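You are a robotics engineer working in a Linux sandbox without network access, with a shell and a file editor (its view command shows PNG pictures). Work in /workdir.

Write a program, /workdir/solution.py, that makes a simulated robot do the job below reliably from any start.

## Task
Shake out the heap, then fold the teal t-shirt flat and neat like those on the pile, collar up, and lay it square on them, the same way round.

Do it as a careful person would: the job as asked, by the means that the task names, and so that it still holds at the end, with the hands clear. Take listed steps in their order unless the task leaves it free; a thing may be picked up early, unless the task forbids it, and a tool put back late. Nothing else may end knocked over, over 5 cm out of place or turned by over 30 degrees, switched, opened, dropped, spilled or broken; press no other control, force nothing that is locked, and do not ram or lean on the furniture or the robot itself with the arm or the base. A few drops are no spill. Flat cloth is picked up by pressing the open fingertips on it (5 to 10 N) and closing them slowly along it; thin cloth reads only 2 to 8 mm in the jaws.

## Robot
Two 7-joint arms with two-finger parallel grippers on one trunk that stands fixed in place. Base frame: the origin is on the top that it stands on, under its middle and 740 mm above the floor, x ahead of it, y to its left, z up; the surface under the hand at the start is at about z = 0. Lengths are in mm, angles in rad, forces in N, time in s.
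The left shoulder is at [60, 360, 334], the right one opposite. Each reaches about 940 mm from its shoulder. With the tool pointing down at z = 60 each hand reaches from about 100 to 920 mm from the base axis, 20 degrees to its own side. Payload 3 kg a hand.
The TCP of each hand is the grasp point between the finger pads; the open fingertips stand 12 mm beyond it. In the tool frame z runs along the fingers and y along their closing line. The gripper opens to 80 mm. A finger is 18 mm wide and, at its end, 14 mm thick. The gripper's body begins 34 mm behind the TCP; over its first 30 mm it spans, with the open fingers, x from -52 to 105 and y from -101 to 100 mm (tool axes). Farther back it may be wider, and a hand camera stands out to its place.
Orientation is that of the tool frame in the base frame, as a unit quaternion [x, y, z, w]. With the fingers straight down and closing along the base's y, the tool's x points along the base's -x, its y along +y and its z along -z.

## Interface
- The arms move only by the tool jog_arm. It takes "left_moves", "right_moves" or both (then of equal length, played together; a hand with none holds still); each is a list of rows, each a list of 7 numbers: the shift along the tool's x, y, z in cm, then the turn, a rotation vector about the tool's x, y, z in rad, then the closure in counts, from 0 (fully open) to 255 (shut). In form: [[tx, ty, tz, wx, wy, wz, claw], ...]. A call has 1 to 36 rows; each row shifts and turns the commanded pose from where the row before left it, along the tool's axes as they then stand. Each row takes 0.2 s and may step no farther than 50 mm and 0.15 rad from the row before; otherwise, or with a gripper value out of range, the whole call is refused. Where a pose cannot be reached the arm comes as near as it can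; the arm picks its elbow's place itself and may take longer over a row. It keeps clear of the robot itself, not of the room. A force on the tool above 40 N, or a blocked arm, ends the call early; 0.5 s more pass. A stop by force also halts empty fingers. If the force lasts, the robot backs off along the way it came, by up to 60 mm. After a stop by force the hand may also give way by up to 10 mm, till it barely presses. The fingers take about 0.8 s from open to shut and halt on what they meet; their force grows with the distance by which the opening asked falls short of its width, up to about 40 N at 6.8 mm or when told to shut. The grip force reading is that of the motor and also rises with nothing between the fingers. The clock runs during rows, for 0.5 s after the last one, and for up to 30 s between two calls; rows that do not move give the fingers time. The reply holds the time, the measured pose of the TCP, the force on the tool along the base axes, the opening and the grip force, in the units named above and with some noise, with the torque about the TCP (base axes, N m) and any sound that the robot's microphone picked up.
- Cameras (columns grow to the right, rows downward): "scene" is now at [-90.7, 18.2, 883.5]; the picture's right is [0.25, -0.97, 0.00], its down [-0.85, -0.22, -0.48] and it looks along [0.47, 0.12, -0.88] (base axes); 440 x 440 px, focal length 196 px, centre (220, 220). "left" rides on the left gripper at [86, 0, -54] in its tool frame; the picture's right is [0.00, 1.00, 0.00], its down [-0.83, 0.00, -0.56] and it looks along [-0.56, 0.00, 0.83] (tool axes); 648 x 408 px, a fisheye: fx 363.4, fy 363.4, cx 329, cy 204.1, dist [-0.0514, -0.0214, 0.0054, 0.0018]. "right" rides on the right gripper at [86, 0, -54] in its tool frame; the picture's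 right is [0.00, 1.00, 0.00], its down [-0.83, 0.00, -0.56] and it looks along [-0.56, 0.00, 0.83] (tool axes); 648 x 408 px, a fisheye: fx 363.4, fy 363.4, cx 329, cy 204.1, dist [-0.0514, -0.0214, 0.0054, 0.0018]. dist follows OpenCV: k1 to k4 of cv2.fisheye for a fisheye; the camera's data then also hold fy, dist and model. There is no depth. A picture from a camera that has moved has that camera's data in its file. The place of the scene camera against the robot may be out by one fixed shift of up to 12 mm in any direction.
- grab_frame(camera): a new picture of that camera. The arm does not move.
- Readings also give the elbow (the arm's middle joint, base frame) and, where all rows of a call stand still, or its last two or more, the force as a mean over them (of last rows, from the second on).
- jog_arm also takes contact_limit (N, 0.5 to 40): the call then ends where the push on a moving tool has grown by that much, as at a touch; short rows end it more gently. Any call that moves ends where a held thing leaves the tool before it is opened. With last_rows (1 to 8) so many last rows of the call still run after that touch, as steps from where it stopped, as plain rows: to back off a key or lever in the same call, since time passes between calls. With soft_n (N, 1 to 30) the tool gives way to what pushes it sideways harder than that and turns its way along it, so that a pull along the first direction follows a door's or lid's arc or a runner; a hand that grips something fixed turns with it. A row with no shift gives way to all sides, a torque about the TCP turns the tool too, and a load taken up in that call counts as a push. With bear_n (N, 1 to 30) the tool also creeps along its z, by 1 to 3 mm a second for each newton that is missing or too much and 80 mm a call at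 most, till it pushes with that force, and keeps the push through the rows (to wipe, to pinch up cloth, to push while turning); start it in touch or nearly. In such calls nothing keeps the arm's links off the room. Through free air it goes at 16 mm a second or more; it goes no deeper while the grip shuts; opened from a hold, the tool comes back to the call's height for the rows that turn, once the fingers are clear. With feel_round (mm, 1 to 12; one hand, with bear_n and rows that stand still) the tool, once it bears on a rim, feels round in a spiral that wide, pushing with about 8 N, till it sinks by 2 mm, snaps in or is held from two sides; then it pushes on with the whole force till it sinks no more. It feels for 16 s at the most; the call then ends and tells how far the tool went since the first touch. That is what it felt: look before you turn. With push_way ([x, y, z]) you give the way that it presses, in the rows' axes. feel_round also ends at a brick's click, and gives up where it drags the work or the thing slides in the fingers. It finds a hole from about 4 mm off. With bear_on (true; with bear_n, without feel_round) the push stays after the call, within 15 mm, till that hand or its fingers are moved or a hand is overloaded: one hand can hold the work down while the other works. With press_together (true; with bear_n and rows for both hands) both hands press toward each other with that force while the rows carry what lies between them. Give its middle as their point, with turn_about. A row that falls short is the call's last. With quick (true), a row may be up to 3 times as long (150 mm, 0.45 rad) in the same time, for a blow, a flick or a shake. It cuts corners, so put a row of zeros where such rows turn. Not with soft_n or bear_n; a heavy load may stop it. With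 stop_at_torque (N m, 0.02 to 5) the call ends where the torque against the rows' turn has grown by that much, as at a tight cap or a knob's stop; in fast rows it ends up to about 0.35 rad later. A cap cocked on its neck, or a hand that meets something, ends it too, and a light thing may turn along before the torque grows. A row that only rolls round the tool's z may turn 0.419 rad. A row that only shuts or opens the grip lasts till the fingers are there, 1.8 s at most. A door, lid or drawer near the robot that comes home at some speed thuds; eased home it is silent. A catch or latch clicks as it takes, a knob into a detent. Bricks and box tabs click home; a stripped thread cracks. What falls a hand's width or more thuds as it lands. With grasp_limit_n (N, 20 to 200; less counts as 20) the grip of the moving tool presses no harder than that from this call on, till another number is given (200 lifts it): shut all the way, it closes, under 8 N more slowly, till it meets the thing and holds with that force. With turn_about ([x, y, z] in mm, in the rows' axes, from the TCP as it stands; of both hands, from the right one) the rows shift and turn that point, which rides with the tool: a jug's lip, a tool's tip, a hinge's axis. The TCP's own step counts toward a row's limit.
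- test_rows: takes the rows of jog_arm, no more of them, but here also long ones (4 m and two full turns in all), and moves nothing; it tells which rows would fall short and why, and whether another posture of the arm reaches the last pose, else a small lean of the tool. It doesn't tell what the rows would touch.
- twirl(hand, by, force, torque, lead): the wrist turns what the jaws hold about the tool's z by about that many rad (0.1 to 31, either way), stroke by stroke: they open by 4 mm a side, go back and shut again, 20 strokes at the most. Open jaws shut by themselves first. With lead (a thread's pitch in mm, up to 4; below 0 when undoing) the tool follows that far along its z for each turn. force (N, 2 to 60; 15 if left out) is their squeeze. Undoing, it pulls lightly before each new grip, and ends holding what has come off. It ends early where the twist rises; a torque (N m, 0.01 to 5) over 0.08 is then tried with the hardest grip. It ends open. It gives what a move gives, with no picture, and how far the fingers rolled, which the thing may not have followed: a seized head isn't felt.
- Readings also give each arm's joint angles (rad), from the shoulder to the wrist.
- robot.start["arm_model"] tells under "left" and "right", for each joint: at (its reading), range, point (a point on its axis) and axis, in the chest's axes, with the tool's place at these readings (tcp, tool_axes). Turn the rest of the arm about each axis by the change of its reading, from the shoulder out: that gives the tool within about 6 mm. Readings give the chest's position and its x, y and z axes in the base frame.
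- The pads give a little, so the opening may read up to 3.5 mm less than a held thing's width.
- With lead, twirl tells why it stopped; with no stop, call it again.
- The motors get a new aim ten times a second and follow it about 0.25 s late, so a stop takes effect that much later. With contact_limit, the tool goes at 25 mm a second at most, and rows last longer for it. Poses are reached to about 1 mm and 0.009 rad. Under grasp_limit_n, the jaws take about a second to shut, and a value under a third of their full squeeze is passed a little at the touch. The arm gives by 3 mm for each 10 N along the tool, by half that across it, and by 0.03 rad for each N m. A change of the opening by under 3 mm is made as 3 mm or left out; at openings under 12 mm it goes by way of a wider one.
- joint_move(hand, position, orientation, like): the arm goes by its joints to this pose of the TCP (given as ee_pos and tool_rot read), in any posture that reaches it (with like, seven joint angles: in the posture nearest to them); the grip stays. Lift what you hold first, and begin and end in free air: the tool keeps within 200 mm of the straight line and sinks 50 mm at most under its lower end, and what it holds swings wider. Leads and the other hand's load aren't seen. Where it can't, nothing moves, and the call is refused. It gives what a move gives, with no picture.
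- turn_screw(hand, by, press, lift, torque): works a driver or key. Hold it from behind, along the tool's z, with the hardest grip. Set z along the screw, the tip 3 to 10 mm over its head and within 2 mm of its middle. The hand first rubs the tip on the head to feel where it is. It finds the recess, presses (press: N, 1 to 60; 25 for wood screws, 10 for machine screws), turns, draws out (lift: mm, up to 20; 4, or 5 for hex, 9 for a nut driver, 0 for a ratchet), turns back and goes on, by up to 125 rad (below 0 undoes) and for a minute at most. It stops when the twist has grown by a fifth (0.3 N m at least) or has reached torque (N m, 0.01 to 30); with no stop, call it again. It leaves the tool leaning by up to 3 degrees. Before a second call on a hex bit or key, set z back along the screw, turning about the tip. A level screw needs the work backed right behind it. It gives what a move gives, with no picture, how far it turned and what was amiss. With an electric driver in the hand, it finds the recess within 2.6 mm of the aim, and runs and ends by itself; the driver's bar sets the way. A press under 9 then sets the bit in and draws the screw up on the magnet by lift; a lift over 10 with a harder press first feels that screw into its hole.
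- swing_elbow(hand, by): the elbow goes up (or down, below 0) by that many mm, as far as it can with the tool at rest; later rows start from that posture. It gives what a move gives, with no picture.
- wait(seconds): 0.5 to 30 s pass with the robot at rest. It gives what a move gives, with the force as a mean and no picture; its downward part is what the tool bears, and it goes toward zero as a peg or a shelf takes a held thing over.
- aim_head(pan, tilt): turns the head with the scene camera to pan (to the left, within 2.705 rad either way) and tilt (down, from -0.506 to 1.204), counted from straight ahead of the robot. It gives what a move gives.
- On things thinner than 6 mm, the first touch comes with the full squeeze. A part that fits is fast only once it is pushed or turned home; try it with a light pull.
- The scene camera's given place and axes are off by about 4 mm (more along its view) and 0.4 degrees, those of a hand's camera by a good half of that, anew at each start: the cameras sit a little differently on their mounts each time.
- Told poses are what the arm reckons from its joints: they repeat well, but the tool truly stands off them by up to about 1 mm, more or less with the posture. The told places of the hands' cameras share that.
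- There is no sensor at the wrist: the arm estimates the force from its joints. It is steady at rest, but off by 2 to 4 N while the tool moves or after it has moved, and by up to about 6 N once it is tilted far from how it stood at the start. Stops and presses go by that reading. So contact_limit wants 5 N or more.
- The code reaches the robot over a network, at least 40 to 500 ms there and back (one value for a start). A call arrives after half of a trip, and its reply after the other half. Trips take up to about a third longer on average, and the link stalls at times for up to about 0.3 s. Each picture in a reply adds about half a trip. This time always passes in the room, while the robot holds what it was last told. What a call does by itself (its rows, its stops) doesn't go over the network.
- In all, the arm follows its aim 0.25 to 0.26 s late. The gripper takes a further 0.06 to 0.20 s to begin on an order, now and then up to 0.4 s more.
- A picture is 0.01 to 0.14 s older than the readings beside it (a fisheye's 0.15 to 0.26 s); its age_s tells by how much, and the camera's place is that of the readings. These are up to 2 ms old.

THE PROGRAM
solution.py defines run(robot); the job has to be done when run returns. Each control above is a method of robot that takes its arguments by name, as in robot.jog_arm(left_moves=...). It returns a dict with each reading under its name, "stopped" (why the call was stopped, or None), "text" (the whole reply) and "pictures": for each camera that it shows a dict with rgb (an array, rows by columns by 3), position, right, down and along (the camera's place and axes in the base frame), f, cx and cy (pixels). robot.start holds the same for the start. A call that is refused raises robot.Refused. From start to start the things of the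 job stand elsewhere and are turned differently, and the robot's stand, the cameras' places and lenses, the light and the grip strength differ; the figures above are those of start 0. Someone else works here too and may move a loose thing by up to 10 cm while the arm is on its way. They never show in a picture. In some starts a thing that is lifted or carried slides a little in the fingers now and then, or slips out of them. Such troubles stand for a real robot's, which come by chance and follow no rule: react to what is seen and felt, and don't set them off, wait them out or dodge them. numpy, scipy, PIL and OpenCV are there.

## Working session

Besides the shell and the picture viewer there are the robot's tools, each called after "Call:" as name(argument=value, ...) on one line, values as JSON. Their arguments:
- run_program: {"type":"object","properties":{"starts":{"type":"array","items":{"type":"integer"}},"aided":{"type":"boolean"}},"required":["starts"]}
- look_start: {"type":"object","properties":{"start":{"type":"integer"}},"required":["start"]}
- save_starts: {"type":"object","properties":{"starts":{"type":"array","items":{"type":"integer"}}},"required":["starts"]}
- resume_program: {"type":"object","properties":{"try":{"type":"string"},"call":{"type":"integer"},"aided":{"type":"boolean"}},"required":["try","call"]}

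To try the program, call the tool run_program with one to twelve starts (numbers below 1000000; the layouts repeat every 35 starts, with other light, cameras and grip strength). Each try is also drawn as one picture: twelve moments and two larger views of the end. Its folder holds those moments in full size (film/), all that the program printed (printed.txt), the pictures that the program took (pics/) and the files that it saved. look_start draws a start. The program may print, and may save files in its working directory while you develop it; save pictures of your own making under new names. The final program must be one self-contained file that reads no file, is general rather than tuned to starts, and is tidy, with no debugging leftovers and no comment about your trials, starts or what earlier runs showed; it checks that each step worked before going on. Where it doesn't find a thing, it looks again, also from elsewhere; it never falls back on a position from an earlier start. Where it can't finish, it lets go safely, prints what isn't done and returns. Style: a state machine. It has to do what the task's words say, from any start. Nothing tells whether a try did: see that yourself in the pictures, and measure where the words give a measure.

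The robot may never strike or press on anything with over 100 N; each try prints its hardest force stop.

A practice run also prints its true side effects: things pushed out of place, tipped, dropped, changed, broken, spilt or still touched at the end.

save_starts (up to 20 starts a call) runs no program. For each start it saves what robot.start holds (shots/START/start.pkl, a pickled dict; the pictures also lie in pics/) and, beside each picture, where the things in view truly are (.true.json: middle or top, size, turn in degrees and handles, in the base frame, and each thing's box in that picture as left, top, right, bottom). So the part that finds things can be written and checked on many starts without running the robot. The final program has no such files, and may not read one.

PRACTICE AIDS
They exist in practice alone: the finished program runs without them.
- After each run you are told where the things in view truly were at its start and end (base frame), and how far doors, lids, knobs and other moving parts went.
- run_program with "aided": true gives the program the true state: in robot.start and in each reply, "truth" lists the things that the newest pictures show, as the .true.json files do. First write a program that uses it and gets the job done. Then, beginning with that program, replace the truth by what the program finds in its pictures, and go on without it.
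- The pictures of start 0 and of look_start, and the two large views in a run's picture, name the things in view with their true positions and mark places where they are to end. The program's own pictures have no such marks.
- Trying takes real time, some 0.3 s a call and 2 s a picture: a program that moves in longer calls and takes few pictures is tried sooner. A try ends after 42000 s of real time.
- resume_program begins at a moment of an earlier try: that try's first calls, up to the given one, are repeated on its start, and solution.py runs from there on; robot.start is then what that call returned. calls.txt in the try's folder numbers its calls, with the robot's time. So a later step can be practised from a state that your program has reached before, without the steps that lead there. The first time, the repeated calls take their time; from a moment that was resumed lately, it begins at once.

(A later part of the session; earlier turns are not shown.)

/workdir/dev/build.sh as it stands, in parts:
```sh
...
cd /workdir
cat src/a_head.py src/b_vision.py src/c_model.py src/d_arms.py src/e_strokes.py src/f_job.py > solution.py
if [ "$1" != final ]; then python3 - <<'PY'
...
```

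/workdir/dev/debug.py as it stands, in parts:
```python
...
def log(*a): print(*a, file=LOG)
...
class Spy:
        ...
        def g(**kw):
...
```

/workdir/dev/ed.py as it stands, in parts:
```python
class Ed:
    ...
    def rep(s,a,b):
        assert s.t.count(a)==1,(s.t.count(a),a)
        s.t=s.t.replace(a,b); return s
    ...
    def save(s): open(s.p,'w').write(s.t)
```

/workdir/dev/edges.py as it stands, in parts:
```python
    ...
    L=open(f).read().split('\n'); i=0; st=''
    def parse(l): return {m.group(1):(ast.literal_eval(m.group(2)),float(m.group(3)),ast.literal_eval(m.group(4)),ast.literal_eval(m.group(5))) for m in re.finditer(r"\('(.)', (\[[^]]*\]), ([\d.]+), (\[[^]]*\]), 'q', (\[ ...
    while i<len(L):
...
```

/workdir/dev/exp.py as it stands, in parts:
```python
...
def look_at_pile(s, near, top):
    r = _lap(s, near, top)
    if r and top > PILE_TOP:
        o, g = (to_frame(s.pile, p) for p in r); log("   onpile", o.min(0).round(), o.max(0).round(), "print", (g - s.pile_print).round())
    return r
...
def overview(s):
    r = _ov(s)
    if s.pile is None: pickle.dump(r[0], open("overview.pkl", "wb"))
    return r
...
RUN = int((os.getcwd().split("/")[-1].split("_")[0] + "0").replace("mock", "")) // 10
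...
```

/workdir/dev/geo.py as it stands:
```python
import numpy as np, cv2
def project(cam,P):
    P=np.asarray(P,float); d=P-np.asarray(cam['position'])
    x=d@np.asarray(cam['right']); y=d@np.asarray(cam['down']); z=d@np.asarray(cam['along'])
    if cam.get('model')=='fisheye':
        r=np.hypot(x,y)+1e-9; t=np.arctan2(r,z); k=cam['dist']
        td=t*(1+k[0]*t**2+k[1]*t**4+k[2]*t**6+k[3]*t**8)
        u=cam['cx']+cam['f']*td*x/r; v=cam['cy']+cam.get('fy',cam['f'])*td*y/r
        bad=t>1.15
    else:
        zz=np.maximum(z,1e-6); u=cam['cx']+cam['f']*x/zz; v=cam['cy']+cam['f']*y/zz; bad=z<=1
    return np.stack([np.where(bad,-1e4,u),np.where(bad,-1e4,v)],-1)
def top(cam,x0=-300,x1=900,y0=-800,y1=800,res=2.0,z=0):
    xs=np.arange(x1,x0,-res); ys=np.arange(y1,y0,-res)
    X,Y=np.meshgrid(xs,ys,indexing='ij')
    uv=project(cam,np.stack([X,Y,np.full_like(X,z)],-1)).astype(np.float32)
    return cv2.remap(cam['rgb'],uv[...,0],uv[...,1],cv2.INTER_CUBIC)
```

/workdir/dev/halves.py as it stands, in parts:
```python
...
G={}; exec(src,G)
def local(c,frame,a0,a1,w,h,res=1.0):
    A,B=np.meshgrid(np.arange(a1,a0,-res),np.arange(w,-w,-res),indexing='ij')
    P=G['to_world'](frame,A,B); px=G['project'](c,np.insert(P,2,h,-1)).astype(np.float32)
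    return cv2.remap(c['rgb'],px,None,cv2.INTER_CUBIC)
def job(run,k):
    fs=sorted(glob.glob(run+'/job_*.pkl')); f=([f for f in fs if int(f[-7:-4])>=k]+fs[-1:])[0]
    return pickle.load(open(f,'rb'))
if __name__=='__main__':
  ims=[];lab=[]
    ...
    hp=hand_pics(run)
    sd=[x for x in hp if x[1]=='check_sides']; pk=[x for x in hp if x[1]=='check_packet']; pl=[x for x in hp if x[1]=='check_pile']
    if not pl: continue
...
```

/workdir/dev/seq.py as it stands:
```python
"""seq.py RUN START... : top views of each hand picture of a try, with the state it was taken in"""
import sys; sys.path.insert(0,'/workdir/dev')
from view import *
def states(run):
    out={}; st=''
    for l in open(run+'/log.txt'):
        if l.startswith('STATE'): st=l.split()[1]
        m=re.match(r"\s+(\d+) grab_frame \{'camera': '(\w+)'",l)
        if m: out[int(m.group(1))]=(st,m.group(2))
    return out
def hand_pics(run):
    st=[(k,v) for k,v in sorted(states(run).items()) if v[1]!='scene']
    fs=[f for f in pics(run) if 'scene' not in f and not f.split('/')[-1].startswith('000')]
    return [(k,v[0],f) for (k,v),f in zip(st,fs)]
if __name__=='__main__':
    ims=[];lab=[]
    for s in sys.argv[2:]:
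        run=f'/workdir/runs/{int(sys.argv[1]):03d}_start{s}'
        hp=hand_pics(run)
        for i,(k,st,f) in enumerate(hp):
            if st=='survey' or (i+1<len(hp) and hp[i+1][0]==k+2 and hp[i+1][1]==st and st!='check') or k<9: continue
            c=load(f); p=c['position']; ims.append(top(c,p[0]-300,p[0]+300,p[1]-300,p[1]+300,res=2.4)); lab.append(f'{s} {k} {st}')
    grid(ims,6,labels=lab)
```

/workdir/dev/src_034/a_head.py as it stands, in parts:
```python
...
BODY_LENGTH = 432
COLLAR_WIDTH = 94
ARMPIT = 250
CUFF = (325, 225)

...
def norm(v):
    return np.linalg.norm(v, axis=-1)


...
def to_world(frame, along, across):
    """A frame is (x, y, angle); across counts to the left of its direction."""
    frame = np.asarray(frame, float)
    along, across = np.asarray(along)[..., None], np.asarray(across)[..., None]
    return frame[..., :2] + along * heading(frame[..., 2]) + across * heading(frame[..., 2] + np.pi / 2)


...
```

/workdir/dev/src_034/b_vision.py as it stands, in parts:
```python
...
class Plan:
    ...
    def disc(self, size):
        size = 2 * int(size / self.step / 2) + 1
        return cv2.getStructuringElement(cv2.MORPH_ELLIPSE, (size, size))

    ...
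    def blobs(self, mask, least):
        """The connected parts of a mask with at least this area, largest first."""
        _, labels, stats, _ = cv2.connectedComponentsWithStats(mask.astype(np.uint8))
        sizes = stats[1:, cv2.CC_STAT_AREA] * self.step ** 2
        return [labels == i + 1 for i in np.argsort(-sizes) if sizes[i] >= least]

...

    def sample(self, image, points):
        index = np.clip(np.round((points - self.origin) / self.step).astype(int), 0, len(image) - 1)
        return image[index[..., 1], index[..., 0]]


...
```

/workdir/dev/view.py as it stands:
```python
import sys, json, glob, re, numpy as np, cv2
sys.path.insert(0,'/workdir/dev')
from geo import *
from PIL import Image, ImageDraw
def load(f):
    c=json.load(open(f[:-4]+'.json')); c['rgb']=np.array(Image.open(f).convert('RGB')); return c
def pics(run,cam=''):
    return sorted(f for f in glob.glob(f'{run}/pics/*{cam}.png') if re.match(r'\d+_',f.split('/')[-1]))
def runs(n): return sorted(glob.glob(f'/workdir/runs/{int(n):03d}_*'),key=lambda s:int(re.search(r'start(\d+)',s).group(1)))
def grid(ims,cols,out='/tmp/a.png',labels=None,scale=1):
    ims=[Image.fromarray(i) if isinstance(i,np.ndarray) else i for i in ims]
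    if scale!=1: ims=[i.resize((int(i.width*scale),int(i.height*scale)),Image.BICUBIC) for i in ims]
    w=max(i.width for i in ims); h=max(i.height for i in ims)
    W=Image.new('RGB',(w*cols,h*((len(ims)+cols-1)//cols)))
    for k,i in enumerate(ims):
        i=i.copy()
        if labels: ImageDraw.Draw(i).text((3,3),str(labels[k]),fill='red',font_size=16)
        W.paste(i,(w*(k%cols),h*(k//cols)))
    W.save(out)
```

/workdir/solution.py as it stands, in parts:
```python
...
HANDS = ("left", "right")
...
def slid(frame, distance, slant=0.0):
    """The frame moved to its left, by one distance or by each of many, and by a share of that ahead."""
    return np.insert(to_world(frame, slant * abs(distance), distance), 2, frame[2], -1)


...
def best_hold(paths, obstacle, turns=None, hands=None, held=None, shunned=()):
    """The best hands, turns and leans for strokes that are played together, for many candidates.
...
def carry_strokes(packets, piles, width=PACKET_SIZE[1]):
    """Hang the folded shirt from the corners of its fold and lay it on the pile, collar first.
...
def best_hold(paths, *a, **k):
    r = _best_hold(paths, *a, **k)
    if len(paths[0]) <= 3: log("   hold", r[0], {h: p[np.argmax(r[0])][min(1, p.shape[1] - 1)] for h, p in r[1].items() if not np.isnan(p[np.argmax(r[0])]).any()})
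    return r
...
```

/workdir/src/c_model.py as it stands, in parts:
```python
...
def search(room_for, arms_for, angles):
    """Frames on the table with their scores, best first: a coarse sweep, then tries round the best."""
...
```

```bash
cd /workdir && cat dev/places.py; cat > /tmp/t.py <<'E'
import sys,pickle,glob; sys.path.insert(0,'/workdir/dev')
src=open('/workdir/solution.py').read().split('# ================= development only')[0]
exec(src)
np.set_printoptions(precision=0,suppress=True,linewidth=220)
J=pickle.load(open('/workdir/runs/034_start48/job_094.pkl','rb'))
sh=np.arange(0,440,20.)
print(sh)
for sl in (0,0.4):
    piles=slid(J['pile'],-sh,sl)
    paths=carry_strokes(J['packet'][0],piles)
    for a,b in ((0,13),(0,3),(3,6),(6,8),(8,13)):
        print(sl,a,b,best_hold([p[:,a:b] for p in paths],lambda p:2*p[...,2],hands=HANDS)[0])
E
python3 /tmp/t.py
```

```text
import sys,os; sys.path.insert(0,'/workdir/dev')
from mock import Mock,W,sym,HALF
from view import grid,cv2
from armdata import *
import geo
np.set_printoptions(precision=2,suppress=True)
out=sys.argv[1]; ims=[];lab=[]
for i in map(int,sys.argv[2:]):
    m=Mock(i); job=Job(m)
    try: job.survey()
    except Exception as e: print(i,repr(e)); continue
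    F,S=job.places; f=F[:1]
    print(i,'A'*(job.aside is not None),'place',f[0].round(2),'edge %.0f score %.0f fit %.0f hem %.0f fold %.0f'%(job.room_at(W(f[0],sym(HALF))).min(),S[0],job.fit(f,FLAT_OUTLINE)[0],job.hem_slack(f)[0],job.folding_slack(f)[0]),flush=True)
    im=geo.top(m.start['pictures']['scene'],-200,900,-700,800,res=5).copy()
    px=lambda p:np.stack([(800-p[...,1])/5,(900-p[...,0])/5],-1).round().astype(np.int32)
    cv2.polylines(im,[px(W(f[0],sym(HALF)))],True,(255,0,0),1)
    cv2.polylines(im,[px(job.table.outline(job.room>0))],True,(0,0,255),1)
    ims.append(im); lab.append(f'{i} {S[0]:.0f}')
grid(ims,5,out=out,labels=lab)
[  0.  20.  40.  60.  80. 100. 120. 140. 160. 180. 200. 220. 240. 260. 280. 300. 320. 340. 360. 380. 400. 420.]
0 0 13 [-149. -116.  -83.  -62.  -60.  -45.  -31.  -21.  -11.  -16.  -40.  -63.  -87. -108.  -95.  -81.  -65.  -58.  -55.  -53.  -38.  -17.]
0 0 3 [18. 18. 18. 18. 18. 18. 18. 18. 18. 18. 18. 18. 18. 18. 18. 18. 18. 18. 18. 18. 18. 18.]
0 3 6 [33. 33. 33. 33. 33. 33. 33. 33. 32. 32. 32. 32. 32. 32. 32. 32. 32. 32. 32. 32. 32. 31.]
0 6 8 [ -31.  -26.  -25.  -29.  -28.  -23.  -17.   -7.    1.   -9.  -35.  -60.  -84. -105.  -92.  -78.  -61.  -43.  -25.   -1.   23.   33.]
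0 8 13 [-149. -116.  -83.  -50.  -25.    7.   33.   31.   34.   33.   33.   25.    6.  -11.  -24.  -28.  -22.   -3.   11.   18.   18.   18.]
0.4 0 13 [-149. -125. -101.  -79.  -60.  -60.  -42.  -40.  -33.  -19.  -19.  -14.   -1.    9.    9.    9.    9.    9.    9.    9.    9.    9.]
0.4 0 3 [18. 18. 18. 18. 18. 18. 18. 18. 18. 18. 18. 18. 18. 18. 18. 18. 18. 18. 18. 18. 18. 18.]
0.4 3 6 [33. 33. 33. 33. 33. 33. 33. 33. 33. 33. 33. 32. 32. 32. 32. 35. 37. 39. 39. 39. 39. 39.]
0.4 6 8 [-31. -24. -10.  -6.   1.  12.  26.  36.  36.  36.  33.  33.  33.  30.  35.  35.  37.  37.  37.  37.  37.  37.]
0.4 8 13 [-149. -125. -101.  -79.  -57.  -36.  -22.   -2.   16.   33.   33.   33.   33.   33.   33.   33.   33.   33.   33.   33.   32.   32.]
```

```bash
cd /workdir && cat > dev/sleevestat.py <<'E'
import sys; sys.path.insert(0,'/workdir/dev')
from halves import *
np.set_printoptions(precision=2,suppress=True,linewidth=200)
for r in sys.argv[1:]:
  for run in runs(r):
    L=open(run+'/log.txt').read().split('\n'); S=[(i,l.split()[1],int(l.split()[3])) for i,l in enumerate(L) if l.startswith('STATE')]
    J=job(run,1); plan=G['Plan']([pickle.load(open(run+'/overview.pkl','rb'))],(400,0),800,0.0,5.0)
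    heap=min(plan.blobs(plan.teal,8000),key=lambda b:np.linalg.norm(plan.points[b].mean(0)-J['where']))
    room=G['find_room'](plan,heap,G['beside'](G['board_under'](J['pile']),G['BOARD_SIZE'],plan.points)<20)
    for (i0,s0,c0),(i1,s1,c1),(i2,s2,c2) in zip(S,S[1:],S[2:]):
        if s0=='turn_over' and s1=='assess':
            sl=[np.array(l[11:-1].split(),float) for l in L[i1:i2] if l.startswith('   sleeve')]
            if len(sl)<2: continue
            j=job(run,c2); F=j['frame']; F0=job(run,c0)['frame']
            P=G['to_world'](F,np.array([380,380]),np.array([200,-200]))
            print(r,run.split('start')[1],c1,'frame',F.round(2),'turn %.1f'%G['wrap'](F[2]-F0[2]-np.pi),'sleeves',sl[0],sl[1],'room',plan.sample(room,P).round(),'pile',G['beside'](j['pile'],G['PILE_SIZE'],P).round())
E
python3 dev/sleevestat.py 22 34
```

```text
22 2 104 frame [283.6  205.45  -1.13] turn -0.4 sleeves [319. 223.] [ 319. -202.] room [  5. 140.] pile [ 95. 466.]
22 2 115 frame [554.04 117.34  -2.48] turn 1.8 sleeves [324. 225.] [ 323. -235.] room [25. 42.] pile [403. 428.]
22 2 126 frame [416.41 -79.79  -4.29] turn 1.3 sleeves [322. 230.] [ 324. -229.] room [101. 198.] pile [394. 120.]
22 2 140 frame [302.64 197.51  -1.12] turn 0.0 sleeves [326. 227.] [ 320. -235.] room [-25. 123.] pile [111. 453.]
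22 14 41 frame [ 280.43 -133.83    0.46] turn 0.1 sleeves [331. 220.] [ 302. -214.] room [229.  55.] pile [176. 538.]
22 15 42 frame [265.95  75.79  -0.47] turn 0.4 sleeves [325. 222.] [ 308. -224.] room [  5. 190.] pile [354. 667.]
22 16 44 frame [ 285.09 -109.96    0.48] turn 0.3 sleeves [331. 185.] [ 326. -215.] room [225.  40.] pile [ 96. 440.]
22 16 68 frame [641.14  98.35  -2.81] turn -0.3 sleeves [311. 206.] [ 329. -175.] room [211. 180.] pile [562. 192.]
22 16 80 frame [ 285.11 -114.43    0.54] turn 0.2 sleeves [326. 201.] [ 335. -194.] room [250.  40.] pile [ 87. 417.]
22 17 45 frame [278.17  86.19  -0.49] turn -0.0 sleeves [325. 223.] [ 325. -230.] room [ 41. 188.] pile [336. 677.]
22 18 79 frame [265.9   22.6   -0.47] turn -0.4 sleeves [305. 221.] [ 298. -231.] room [  5. 190.] pile [252. 586.]
22 19 42 frame [244.4  39.   -0.5] turn -0.8 sleeves [321. 219.] [ 316. -231.] room [ 15. 145.] pile [392. 735.]
22 19 57 frame [629.75  79.62  -2.88] turn 0.8 sleeves [313. 225.] [ 344. -189.] room [214. 171.] pile [624. 234.]
22 19 68 frame [246.18  41.31  -0.5 ] turn -0.8 sleeves [315. 191.] [ 320. -233.] room [ 15. 150.] pile [393. 735.]
22 23 95 frame [262.98  39.83  -0.48] turn 0.0 sleeves [302. 212.] [ 302. -234.] room [-10. 140.] pile [371. 670.]
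22 23 109 frame [508.58 207.43  -1.99] turn 1.6 sleeves [319. 237.] [ 322. -219.] room [150.  93.] pile [588. 338.]
22 23 122 frame [ 604.75 -117.32   -3.61] turn 1.5 sleeves [298. 218.] [ 289. -194.] room [141. 207.] pile [406. 104.]
22 23 134 frame [260.85  56.46  -0.49] turn -0.0 sleeves [316. 236.] [ 321. -237.] room [-10. 155.] pile [360. 655.]
22 25 43 frame [283.49  95.61  -0.42] turn 0.2 sleeves [324. 186.] [ 319. -231.] room [ 35. 200.] pile [327. 669.]
22 27 51 frame [329.9  263.37  -0.93] turn -0.4 sleeves [345. 181.] [ 323. -231.] room [42. 98.] pile [109. 476.]
22 27 95 frame [ 490.88 -131.92   -4.15] turn -0.4 sleeves [324. 234.] [ 334. -181.] room [ 69. 248.] pile [461.  82.]
22 27 108 frame [324.34 266.86  -0.92] turn 0.1 sleeves [325. 179.] [ 322. -236.] room [ 49. 102.] pile [101. 472.]
22 29 44 frame [263.26  46.64  -0.57] turn -0.2 sleeves [288. 218.] [ 330. -221.] room [-35. 135.] pile [364. 719.]
22 29 58 frame [ 569.17 -155.39   -3.51] turn 0.2 sleeves [313. 223.] [ 346. -171.] room [ 95. 221.] pile [628. 244.]
22 29 70 frame [258.25  34.21  -0.55] turn -0.2 sleeves [320. 172.] [ 329. -177.] room [-30. 125.] pile [369. 727.]
22 29 92 frame [ 580.61 -137.     -3.54] turn 0.1 sleeves [301. 183.] [ 349. -185.] room [124. 215.] pile [597. 216.]
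22 29 104 frame [260.48  34.14  -0.5 ] turn -0.1 sleeves [322. 166.] [ 329. -185.] room [-36. 135.] pile [351. 716.]
22 30 44 frame [248.8  101.9   -0.55] turn 0.1 sleeves [297. 225.] [ 325. -215.] room [-35. 188.] pile [299. 635.]
34 36 54 frame [289.62 207.29  -1.1 ] turn -0.4 sleeves [308. 217.] [ 324. -219.] room [ 53. 159.] pile [ 84. 466.]
34 36 168 frame [197.04  62.13  -0.63] turn -0.0 sleeves [322. 232.] [ 321. -223.] room [95. 35.] pile [ 70. 465.]
34 37 52 frame [305.59 209.03  -1.17] turn -0.2 sleeves [330. 207.] [ 314. -210.] room [ -7. 147.] pile [108. 464.]
34 48 52 frame [190.52  24.93  -0.56] turn 0.2 sleeves [307. 226.] [ 322. -216.] room [-40. 172.] pile [496. 816.]
34 50 43 frame [243.31  47.91  -0.52] turn 0.1 sleeves [322. 216.] [ 324. -235.] room [ 20. 172.] pile [392. 695.]
34 53 41 frame [257.47  34.2   -0.62] turn 0.9 sleeves [324. 223.] [ 309. -228.] room [ -5. 235.] pile [305. 602.]
34 56 50 frame [301.73 262.95  -0.93] turn -0.5 sleeves [291. 171.] [ 316. -214.] room [ 53. 108.] pile [111. 490.]
34 56 69 frame [ 498.42 -106.43   -4.05] turn -0.4 sleeves [309. 217.] [ 315. -214.] room [ 43. 199.] pile [448.  71.]
34 56 80 frame [307.27 259.11  -0.95] turn -0.0 sleeves [314. 201.] [ 314. -220.] room [ 46. 107.] pile [120. 496.]
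34 58 45 frame [227.43  40.74  -0.49] turn 1.1 sleeves [311. 184.] [ 322. -231.] room [ 25. 144.] pile [362. 660.]
34 65 44 frame [233.38 104.06  -0.61] turn 0.9 sleeves [289. 199.] [ 327. -222.] room [-15. 180.] pile [290. 652.]
34 65 66 frame [ 535.01 -108.15   -3.42] turn -0.1 sleeves [319. 235.] [ 334. -181.] room [ 84. 179.] pile [678. 278.]
34 65 77 frame [221.89  93.1   -0.48] turn -0.2 sleeves [341. 198.] [ 327. -239.] room [ -5. 198.] pile [268. 625.]
34 65 115 frame [ 525.95 -142.79   -3.61] turn -0.3 sleeves [325. 193.] [ 339. -198.] room [126. 196.] pile [637. 242.]
34 65 126 frame [232.3   87.77  -0.53] turn -0.1 sleeves [343. 205.] [ 309. -200.] room [-15. 185.] pile [285. 642.]
34 66 41 frame [246.    13.53  -0.52] turn 1.3 sleeves [343. 193.] [ 309. -225.] room [ 10. 210.] pile [194. 532.]
34 67 41 frame [563.09  58.25  -2.9 ] turn -0.3 sleeves [261. 231.] [ 276. -190.] room [152. 137.] pile [489. 154.]
34 67 53 frame [ 437.25 -258.04   -4.27] turn 1.8 sleeves [298. 167.] [ 327. -184.] room [  5. 189.] pile [245. 120.]
34 67 65 frame [234.17   1.19  -0.76] turn 0.4 sleeves [318. 186.] [ 304. -152.] room [ -5. 119.] pile [431. 682.]
34 67 78 frame [ 465.19 -191.82   -4.1 ] turn -0.2 sleeves [289. 151.] [ 316. -161.] room [-10. 230.] pile [237.  52.]
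34 67 90 frame [227.65   8.14  -0.77] turn 0.2 sleeves [301. 158.] [ 301. -154.] room [  5. 110.] pile [426. 675.]
34 67 139 frame [210.73  -9.21  -0.61] turn 0.4 sleeves [284. 145.] [ 330. -176.] room [ 10. 160.] pile [375. 671.]
34 67 152 frame [ 508.62 -223.93   -3.65] turn 0.1 sleeves [299. 186.] [ 335. -164.] room [ 54. 211.] pile [454. 133.]
34 67 165 frame [216.8    8.58  -0.72] turn -0.2 sleeves [321. 201.] [ 329. -177.] room [ 10. 122.] pile [403. 668.]
34 68 40 frame [224.13  45.03  -0.52] turn 1.3 sleeves [328. 226.] [ 311. -227.] room [-10. 190.] pile [236. 607.]
34 69 41 frame [242.07  34.08  -0.5 ] turn 1.1 sleeves [324. 205.] [ 317. -230.] room [ 25. 220.] pile [313. 556.]
```

```bash
cd /workdir && cat dev/skew.py; python3 dev/skew.py 22 34; cat > dev/packs.py <<'E'
"""packs.py RUN: hem before the half fold, and packet after it"""
import sys; sys.path.insert(0,'/workdir/dev')
from halves import *
ims=[];lab=[]
for run in runs(sys.argv[1]):
    s=run.split('start')[1]; hp=hand_pics(run)
    sd=[x for x in hp if x[1]=='check_sides']; pk=[x for x in hp if x[1]=='check_packet']
    if not pk: continue
    L=open(run+'/log.txt').read(); seg=L[L.rindex('STATE fold_half'):]; seg=seg[:seg.index('STATE check_packet')].split('\n')
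    print(s,re.findall(r"array\(\[([^]]*)\]",next(l for l in seg if 'hold' in l)))
    for l in seg:
        if ' jog 8 ' in l: print('    ',re.findall(r"\('(.)', (\[[^]]*\]), ([\d.]+), (\[[^]]*\])",l))
    k,_,f=sd[-1]; fr=job(run,k)['frame']; a=local(load(f),fr,-20,70,125,12,0.85)
    k,_,f=[x for x in pk if x[0]>k][1]; b=local(load(f),fr,180,450,125,20,0.85)
    ims.append(np.vstack([b,a])); lab.append(f'{s} {k}')
grid(ims,5,labels=lab)
E
python3 dev/packs.py 34
```

```text
"""skew.py RUN...: true neck and corners in the packet's frame before the carry and in the pile's frame after"""
import sys; sys.path.insert(0,'/workdir/dev')
from view import runs
import re,ast,numpy as np,glob,pickle
np.set_printoptions(precision=0,suppress=True,linewidth=200)
def loc(P,q):
    R=np.array([[np.cos(P[2]),np.sin(P[2])],[-np.sin(P[2]),np.cos(P[2])]]); return (np.array(q)[:,:2]-P[:2])@R.T
def order(c):
    c=c[np.argsort(-c[:,0])]; return np.r_[c[:2][np.argsort(c[:2,1])],c[2:][np.argsort(c[2:,1])]]
for n in sys.argv[1:]:
 for run in runs(n):
    L=open(run+'/log.txt').read().split('\n'); st=''; pk=None; seen=None; J=None
    for i,l in enumerate(L):
        if l.startswith('STATE'):
            st=l.split()[1]; k=i
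            if st=='carry':
                try: J=pickle.load(open(run+'/job_%03d.pkl'%int(l.split()[3]),'rb'))
                except Exception: J=None
        if st in('check_pile','check_packet') and "'corners'" in l:
            d=ast.literal_eval(l[l.index("{'corners'"):])
            if st=='check_packet': pk=d
            elif seen!=k and J and 'neck' in d:
                seen=k; F=J['packet'][0]; P=J['pile']
                b=lambda q:loc(F,q)*(-1,1)+(108,0)
                r=lambda a:' '.join('%4d,%4d'%tuple(p) for p in a)
                print(n,'%3s'%run.split('start')[1],'neck',r(b([pk['neck']])),'->',r(loc(P,[d['neck']])),'| cor',r(order(b(pk['corners']))),'->',r(order(loc(P,d['corners']))),'| hem',b(pk['own_corners'])[:2,1],loc(P,d['own_corners'])[:2,1],'turn %.2f'%(P[2]-F[2]))
22   2 neck  -84,   6 ->  -88,  -1 | cor  102, -89  111,  86 -115, -71  -98,  84 ->  110, -85  111,  85  -72, -97  -82,  87 | hem [-14.  50.] [-57.  34.] turn 0.11
22  14 neck  -94,   0 ->  -95,  13 | cor   97, -86  101,  84 -101, -83  -78,  83 ->  107, -86  100,  88  -87, -86  -82, 101 | hem [-26.  17.] [-33.  69.] turn -0.47
22  15 neck  -93,   1 ->  -97,   4 | cor  101, -88   93,  85 -108, -73  -87,  89 ->  106, -84  103,  87  -85, -92  -85, 103 | hem [-16.  30.] [-48. 113.] turn 0.73
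22  17 neck  -92,   0 ->  -89, -14 | cor   99, -82  104,  83 -109, -75  -87,  84 ->  112, -75  108,  83  -73,-101  -85,  82 | hem [-27.  37.] [-84.  40.] turn 0.56
22  18 neck -102, -11 -> -104,  -7 | cor  101, -90   97,  82  -99, -79  -93,  74 ->  111, -80  103,  78  -96, -79  -95,  88 | hem [-38.  16.] [-39.  51.] turn 0.61
22  19 neck  -99,   7 ->  -97,   2 | cor   93, -91  100,  89 -100, -76  -93,  83 ->  108, -88  107,  88  -86, -96  -93,  78 | hem [-18.  40.] [-56.  50.] turn 0.53
22  23 neck  -97,  18 ->  -99,  18 | cor   96, -81   94,  94 -109, -71 -103,  86 ->  103, -79  110,  89  -93, -81  -86, 117 | hem [-36.  36.] [-50.  97.] turn 0.74
22  25 neck -102,   2 -> -104,   3 | cor   97, -90   90,  93  -90, -86  -88,  90 ->  101, -85  106,  84  -96, -76  -96,  97 | hem [-28.  24.] [-48.  63.] turn 0.53
22  30 neck -110,  12 -> -117,   9 | cor  104, -87   92,  89  -89, -89 -120,  67 ->   99, -86   96,  88  -96, -99 -131,  60 | hem [-54.  24.] [-54.  76.] turn 0.25
34  37 neck  -95,   6 ->  -93,  -1 | cor   97, -87  103,  93  -93, -79 -101,  82 ->  102, -82  106,  90  -86, -85  -94,  74 | hem [-18.  45.] [-39.  42.] turn 0.40
34  50 neck  -92,   7 ->  -94,  11 | cor  103, -80   99,  92 -111, -67  -84,  93 ->  105, -81  113,  84  -91, -81  -73, 102 | hem [-10.  37.] [-40.  51.] turn 0.75
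34  53 neck  -93,   2 ->  -95,  -5 | cor   99, -85  100,  88  -93, -76 -102,  67 ->  107, -83  104,  90  -84, -91  -86,  83 | hem [-12.  46.] [-36.  63.] turn 0.72
34  56 neck  -91,  -5 ->  -89, -10 | cor  103, -87   97,  94 -106, -79 -104,  68 ->  107, -89  111,  88  -69, -94  -82,  77 | hem [-14.  43.] [-25.  55.] turn 0.47
34  58 neck  -97,   7 ->  -97,  -3 | cor   92, -89  106,  85  -96, -81  -97,  93 ->  104, -83  105,  90  -91, -77  -93,  83 | hem [-30.  59.] [-59.  55.] turn 0.44
34  65 neck  -89,  -7 ->  -82, -27 | cor  102, -84   98,  89 -113, -74  -99,  90 ->  110, -79  100,  84  -71,-101  -72,  82 | hem [-29.  36.] [-52.  40.] turn 0.20
34  66 neck  -93,   5 ->  -95,   5 | cor  104, -77  100,  94  -96, -73  -87,  83 ->  105, -76  107,  93  -83, -84  -88,  92 | hem [-28.  65.] [-41.  87.] turn 0.19
34  68 neck  -87,  -4 ->  -89, -12 | cor   99, -94  100,  91  -98, -77 -102,  73 ->  111, -81  106,  87  -84, -92  -73,  80 | hem [-16.  32.] [-30.  53.] turn 0.37
34  69 neck  -98,   3 ->  -92, -16 | cor  102, -89  108,  96 -105, -69  -87,  80 ->  119, -82  111,  96  -69, -99  -92,  59 | hem [-14.  51.] [-41.  64.] turn 0.94
37 ['373.48, 232.21,  19.  ,   0.42,   0.4 ,   0.  ', '247.8 , 171.26,  19.  ,   0.42,  -0.17,  -0.  ']
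     [('l', '[374, 232, 18]', '3.2', '[1, 0, 5]'), ('r', '[247, 171, 18]', '4.4', '[-1, -1, 7]')]
48 ['228.88,  77.83,  19.  ,  -2.09,  -0.  ,  -0.  ', '157.47, -39.62,  19.  ,   1.05,   0.  ,   0.  ']
     [('l', '[229, 77, 17]', '4.3', '[0, 0, 6]'), ('r', '[158, -39, 17]', '2.3', '[-1, 1, 4]')]
50 ['281.29, 102.44,  19.  ,  -2.09,  -0.  ,  -0.  ', '207.67, -12.91,  19.  ,   1.05,  -0.  ,  -0.  ']
     [('l', '[282, 102, 17]', '3.9', '[1, 0, 2]'), ('r', '[208, -14, 16]', '3.9', '[0, 0, 4]')]
53 ['302.05,  88.67,  19.  ,  -2.21,  -0.  ,  -0.  ', '218.28, -17.02,  19.  ,   0.93,   0.  ,   0.  ']
     [('l', '[302, 89, 18]', '4.3', '[-1, 0, 5]'), ('r', '[219, -16, 17]', '2.5', '[-1, 0, 8]')]
56 ['366.01, 302.85,  19.  ,   0.59,   0.4 ,   0.  ', '260.5 , 224.53,  19.  ,   0.59,  -0.17,  -0.  ']
     [('l', '[366, 302, 18]', '6.2', '[0, 0, 8]'), ('r', '[260, 224, 18]', '5.0', '[-1, 1, 4]')]
58 ['274.84, 118.01,  19.  ,  -1.71,  -0.  ,  -0.  ', '247.17, -21.55,  19.  ,   1.44,  -0.01,   0.  ']
     [('l', '[276, 118, 16]', '5.5', '[0, 0, 8]'), ('r', '[248, -21, 17]', '2.2', '[1, 3, 3]')]
65 ['270.95, 146.81,  19.  ,  -2.08,  -0.  ,  -0.  ', '194.18,  27.02,  19.  ,   1.06,  -0.1 ,  -0.  ']
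     [('l', '[272, 147, 17]', '5.8', '[1, 1, 3]'), ('r', '[195, 28, 17]', '4.9', '[-1, 1, 8]')]
66 ['292.44,  70.84,  19.  ,  -2.09,  -0.  ,  -0.  ', '212.44, -53.15,  19.  ,   1.05,  -0.  ,  -0.  ']
     [('l', '[293, 70, 18]', '2.4', '[2, 0, 3]'), ('r', '[213, -53, 16]', '4.5', '[0, -2, 4]')]
68 ['264.11, 102.83,  19.  ,  -2.1 ,  -0.  ,  -0.  ', '193.86, -12.17,  19.  ,   1.04,  -0.  ,  -0.  ']
     [('l', '[265, 103, 16]', '6.0', '[1, 1, 6]'), ('r', '[194, -11, 18]', '6.2', '[0, -1, 6]')]
69 ['280.81,  86.02,  19.  ,  -2.08,  -0.  ,  -0.  ', '209.97, -27.91,  19.  ,   1.06,  -0.  ,  -0.  ']
     [('l', '[282, 86, 21]', '2.2', '[0, 0, 4]'), ('r', '[210, -27, 17]', '4.5', '[1, 0, 6]')]
```

View /tmp/a.png

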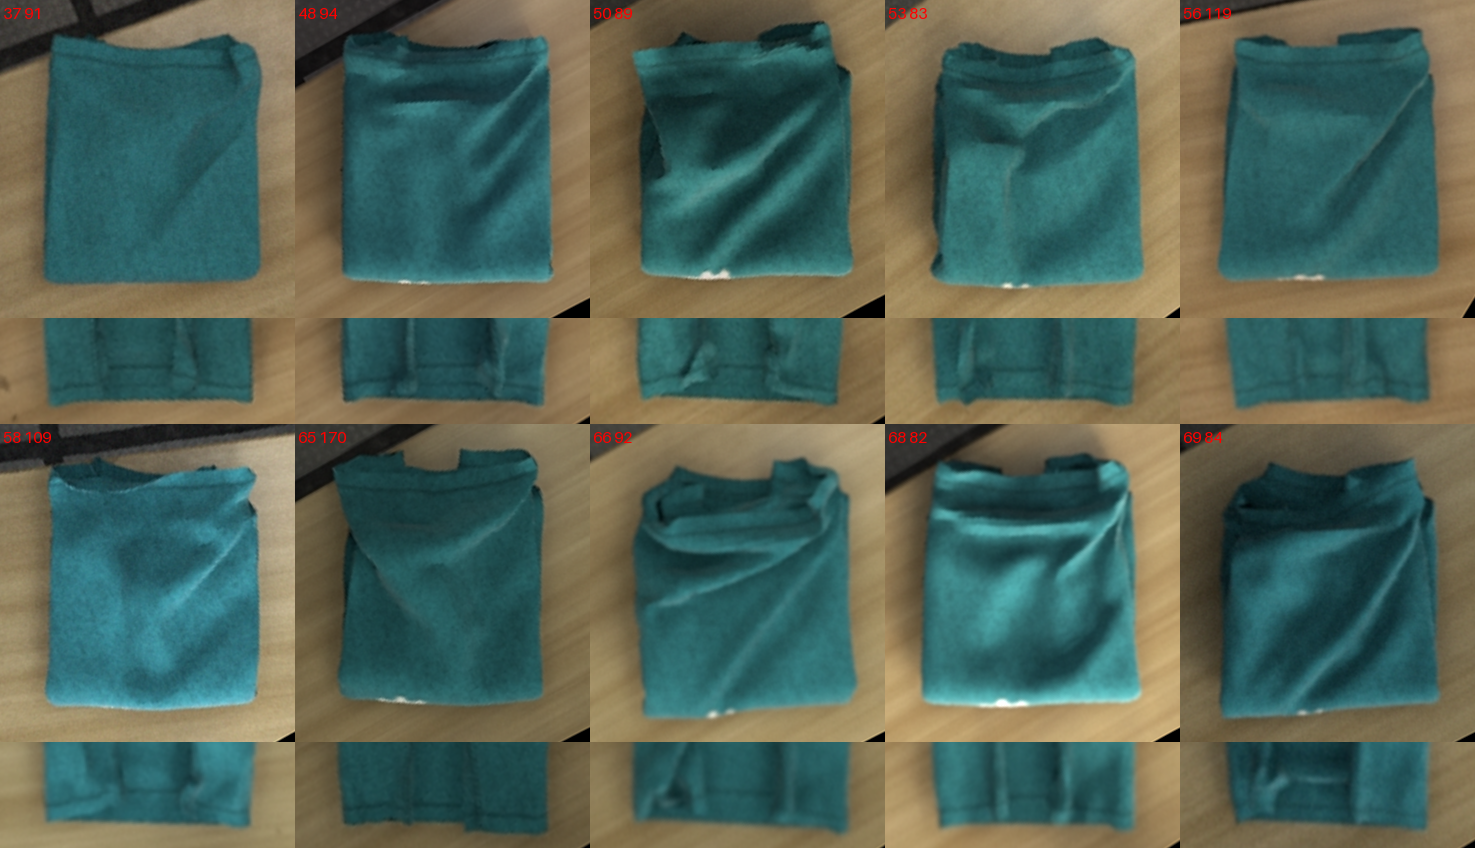

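```bash
cd /workdir && cat > dev/necks.py <<'E'
import sys; sys.path.insert(0,'/workdir/dev')
from halves import *
import ast
def cases(rs):
  for r in rs:
    for run in runs(r):
        hp=hand_pics(run); pl=[x for x in hp if x[1]=='check_pile']
        if not pl: continue
        L=open(run+'/log.txt').read(); seg=L[L.index('STATE check_pile'):]
        m=re.search(r"'neck': (\[[^]]*\])",seg)
        fs=sorted(glob.glob(run+'/job_*.pkl')); P=pickle.load(open([g for g in fs if int(g[-7:-4])<pl[0][0]][-1],'rb'))['pile']
        neck=G['to_frame'](P,ast.literal_eval(m.group(1))[:2]) if m else None
        before=[x for x in hp if x[1]=='check_packet' and x[0]<pl[0][0]][-2]
        yield f"{r}/{run.split('start')[1]}",P,neck,load(before[2]),[load(x[2]) for x in pl[:2]]
if __name__=='__main__':
    ims=[];lab=[]
    for n,P,neck,b,cs in list(cases([34]))[3:9]:
        for c,h in ((b,50),(cs[0],70),(cs[1],70)):
            ims.append(local(c,P+(0,0,np.pi),0,130,110,h,0.5)); lab.append(f'{n} {neck.round()}')
    grid(ims,3,labels=lab)
E
python3 dev/necks.py
```

```text
(no output)
```

View /tmp/a.png

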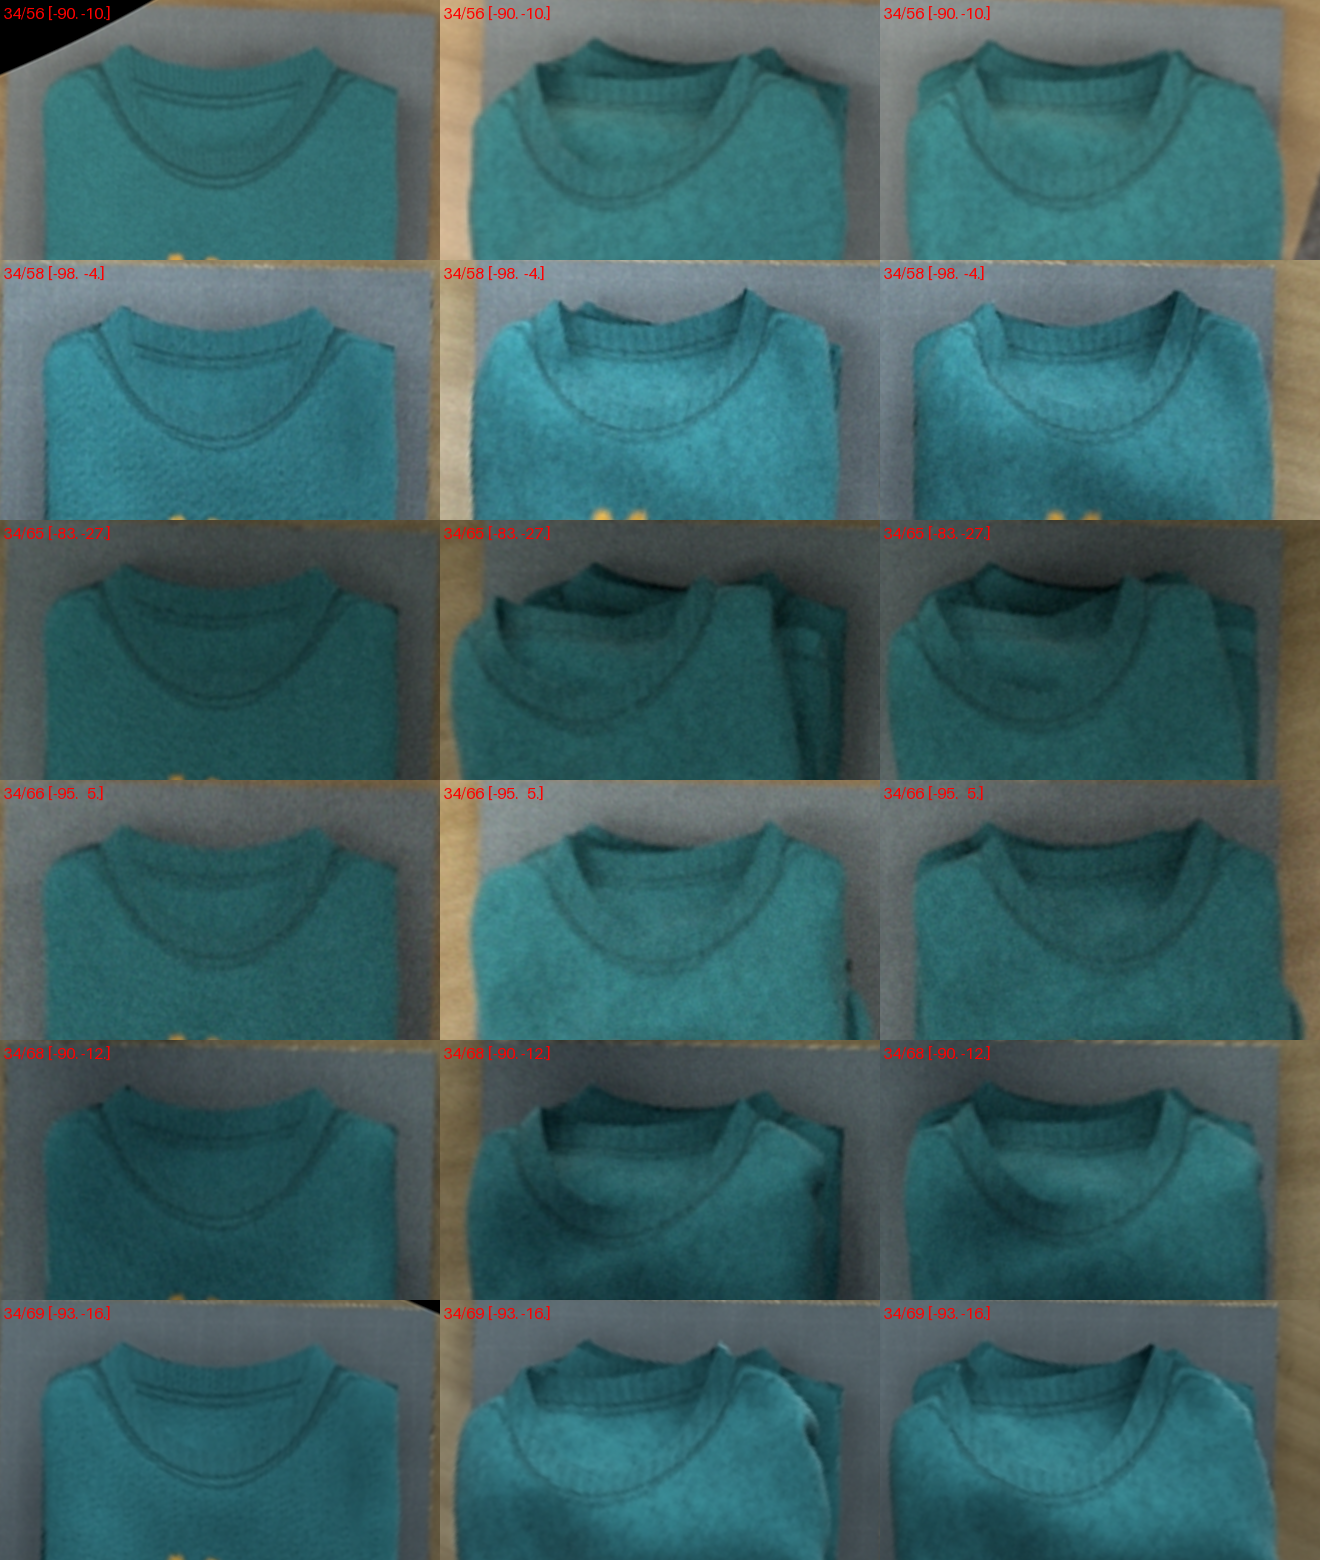

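```bash
cd /workdir && python3 - <<'E'
import sys; sys.path.insert(0,'dev')
from ed import Ed
e=Ed('src/b_vision.py')
e.rep('''    def sample(self, image, points):''','''    def neckline(self, pile):
        """The lowest point of the dark seam round the neck on top of a pile, in the pile's frame."""
        dark = np.minimum(cv2.morphologyEx(np.log(self.rgb[..., 1] + 8), cv2.MORPH_BLACKHAT, self.disc(9)), 0.12)
        across = np.arange(-50, 51, 4)
        tries = np.array(list(itertools.product(range(-70, 0), range(-40, 41), np.linspace(-0.2, 0.2, 7))))
        frames = np.c_[to_world(pile, *tries.T[:2]), pile[2] + tries[:, 2]]
        seams = to_world(frames[:, None], -NECK_CURVE * abs(across / 50) ** 2.3, across)
        return tries[np.argmax(self.sample(dark, seams).mean(-1)), :2]

    def sample(self, image, points):''')
e.save()
e=Ed('src/a_head.py'); e.rep("COLLAR_WIDTH = 94\n","COLLAR_WIDTH = 94\nNECK_CURVE = 36  # how far the neckline rises within 50 mm of its middle\n"); e.save()
E
dev/build.sh; cat > /tmp/t.py <<'E'
import sys,time; sys.path.insert(0,'/workdir/dev')
from necks import *
np.set_printoptions(precision=0,suppress=True)
for n,P,neck,b,cs in cases([19,20,22,34]):
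    out=[]
    for cv in (33,38):
        G['NECK_CURVE']=cv; t=time.time()
        r=[G['Plan']([c],P[:2],300,h,1.5).neckline(P) for c,h in ((b,39),(cs[0],63),(cs[-1],63))]
        out+=[*r,'|']
    print(n,neck if neck is None else neck.round(),*out,round(time.time()-t,1))
E
python3 /tmp/t.py
```

```text
22/2 [-88.  -1.] [-44. -10.] [-25.  -4.] [-27.   8.] | [-43.  -2.] [-31.  15.] [-30.  15.] | 0.3
22/14 [-96.  13.] [-43.  -2.] [-43.  -2.] [-40.   5.] | [-43.   1.] [-43.  -5.] [-44.   0.] | 0.3
22/15 [-98.   4.] [-43.  -1.] [-37. -13.] [-56. -38.] | [-41.  -7.] [-35. -13.] [-57. -40.] | 0.3
22/17 [-89. -14.] [-44.   6.] [-35. -38.] [-35. -15.] | [-43.   0.] [-46.  -5.] [-35. -28.] | 0.3
22/18 [-105.   -7.] [-43.  -9.] [-48. -15.] [-48. -13.] | [-42.   5.] [-46. -15.] [-51.   8.] | 0.3
22/19 [-97.   3.] [-43.  -6.] [-46. -13.] [-45.   7.] | [-42.  -2.] [-44. -12.] [-43.  -4.] | 0.3
22/23 [-100.   18.] [-43.   2.] [-41.  12.] [-60. -40.] | [-42.  -6.] [-39.  12.] [-44. -25.] | 0.3
22/25 [-104.    4.] [-44.  -6.] [-49. -20.] [-49.  -4.] | [-43.  -6.] [-48. -19.] [-48.  -7.] | 0.3
22/30 [-117.   10.] [-44.   2.] [-61. -17.] [-60. -11.] | [-44.   8.] [-68.   1.] [-59.  -3.] | 0.3
34/37 [-93.  -2.] [-44. -10.] [-38. -20.] [-37.  -5.] | [-43.  -6.] [-38. -20.] [-37. -12.] | 0.3
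34/50 [-94.  12.] [-43.  -6.] [-36.  -3.] [-37.  -4.] | [-39.  -5.] [-35.  -8.] [-32.   0.] | 0.3
34/53 [-95.  -5.] [-43.  -2.] [-39. -23.] [-38. -14.] | [-42.  -3.] [-38. -23.] [-37. -10.] | 0.3
34/56 [-90. -10.] [-44.  -2.] [-31. -34.] [-31. -26.] | [-43.  -7.] [-31. -36.] [-30. -28.] | 0.3
34/58 [-98.  -4.] [-43.  -9.] [-45. -23.] [-45.   6.] | [-42. -12.] [-40. -22.] [-40.  -1.] | 0.3
34/65 [-83. -27.] [-43.   6.] [-28. -39.] [-30. -23.] | [-42.  -6.] [-37. -27.] [-28. -35.] | 0.3
34/66 [-95.   5.] [-43.   2.] [-39. -14.] [-40.  15.] | [-42.   6.] [-36.  -4.] [-39.  12.] | 0.3
34/68 [-90. -12.] [-43.  -5.] [-32. -34.] [-33. -22.] | [-39.   2.] [-32. -35.] [-33. -25.] | 0.3
34/69 [-93. -16.] [-44.  -9.] [-38. -14.] [-31. -23.] | [-39.  -5.] [-37. -20.] [-35.  -6.] | 0.3
```

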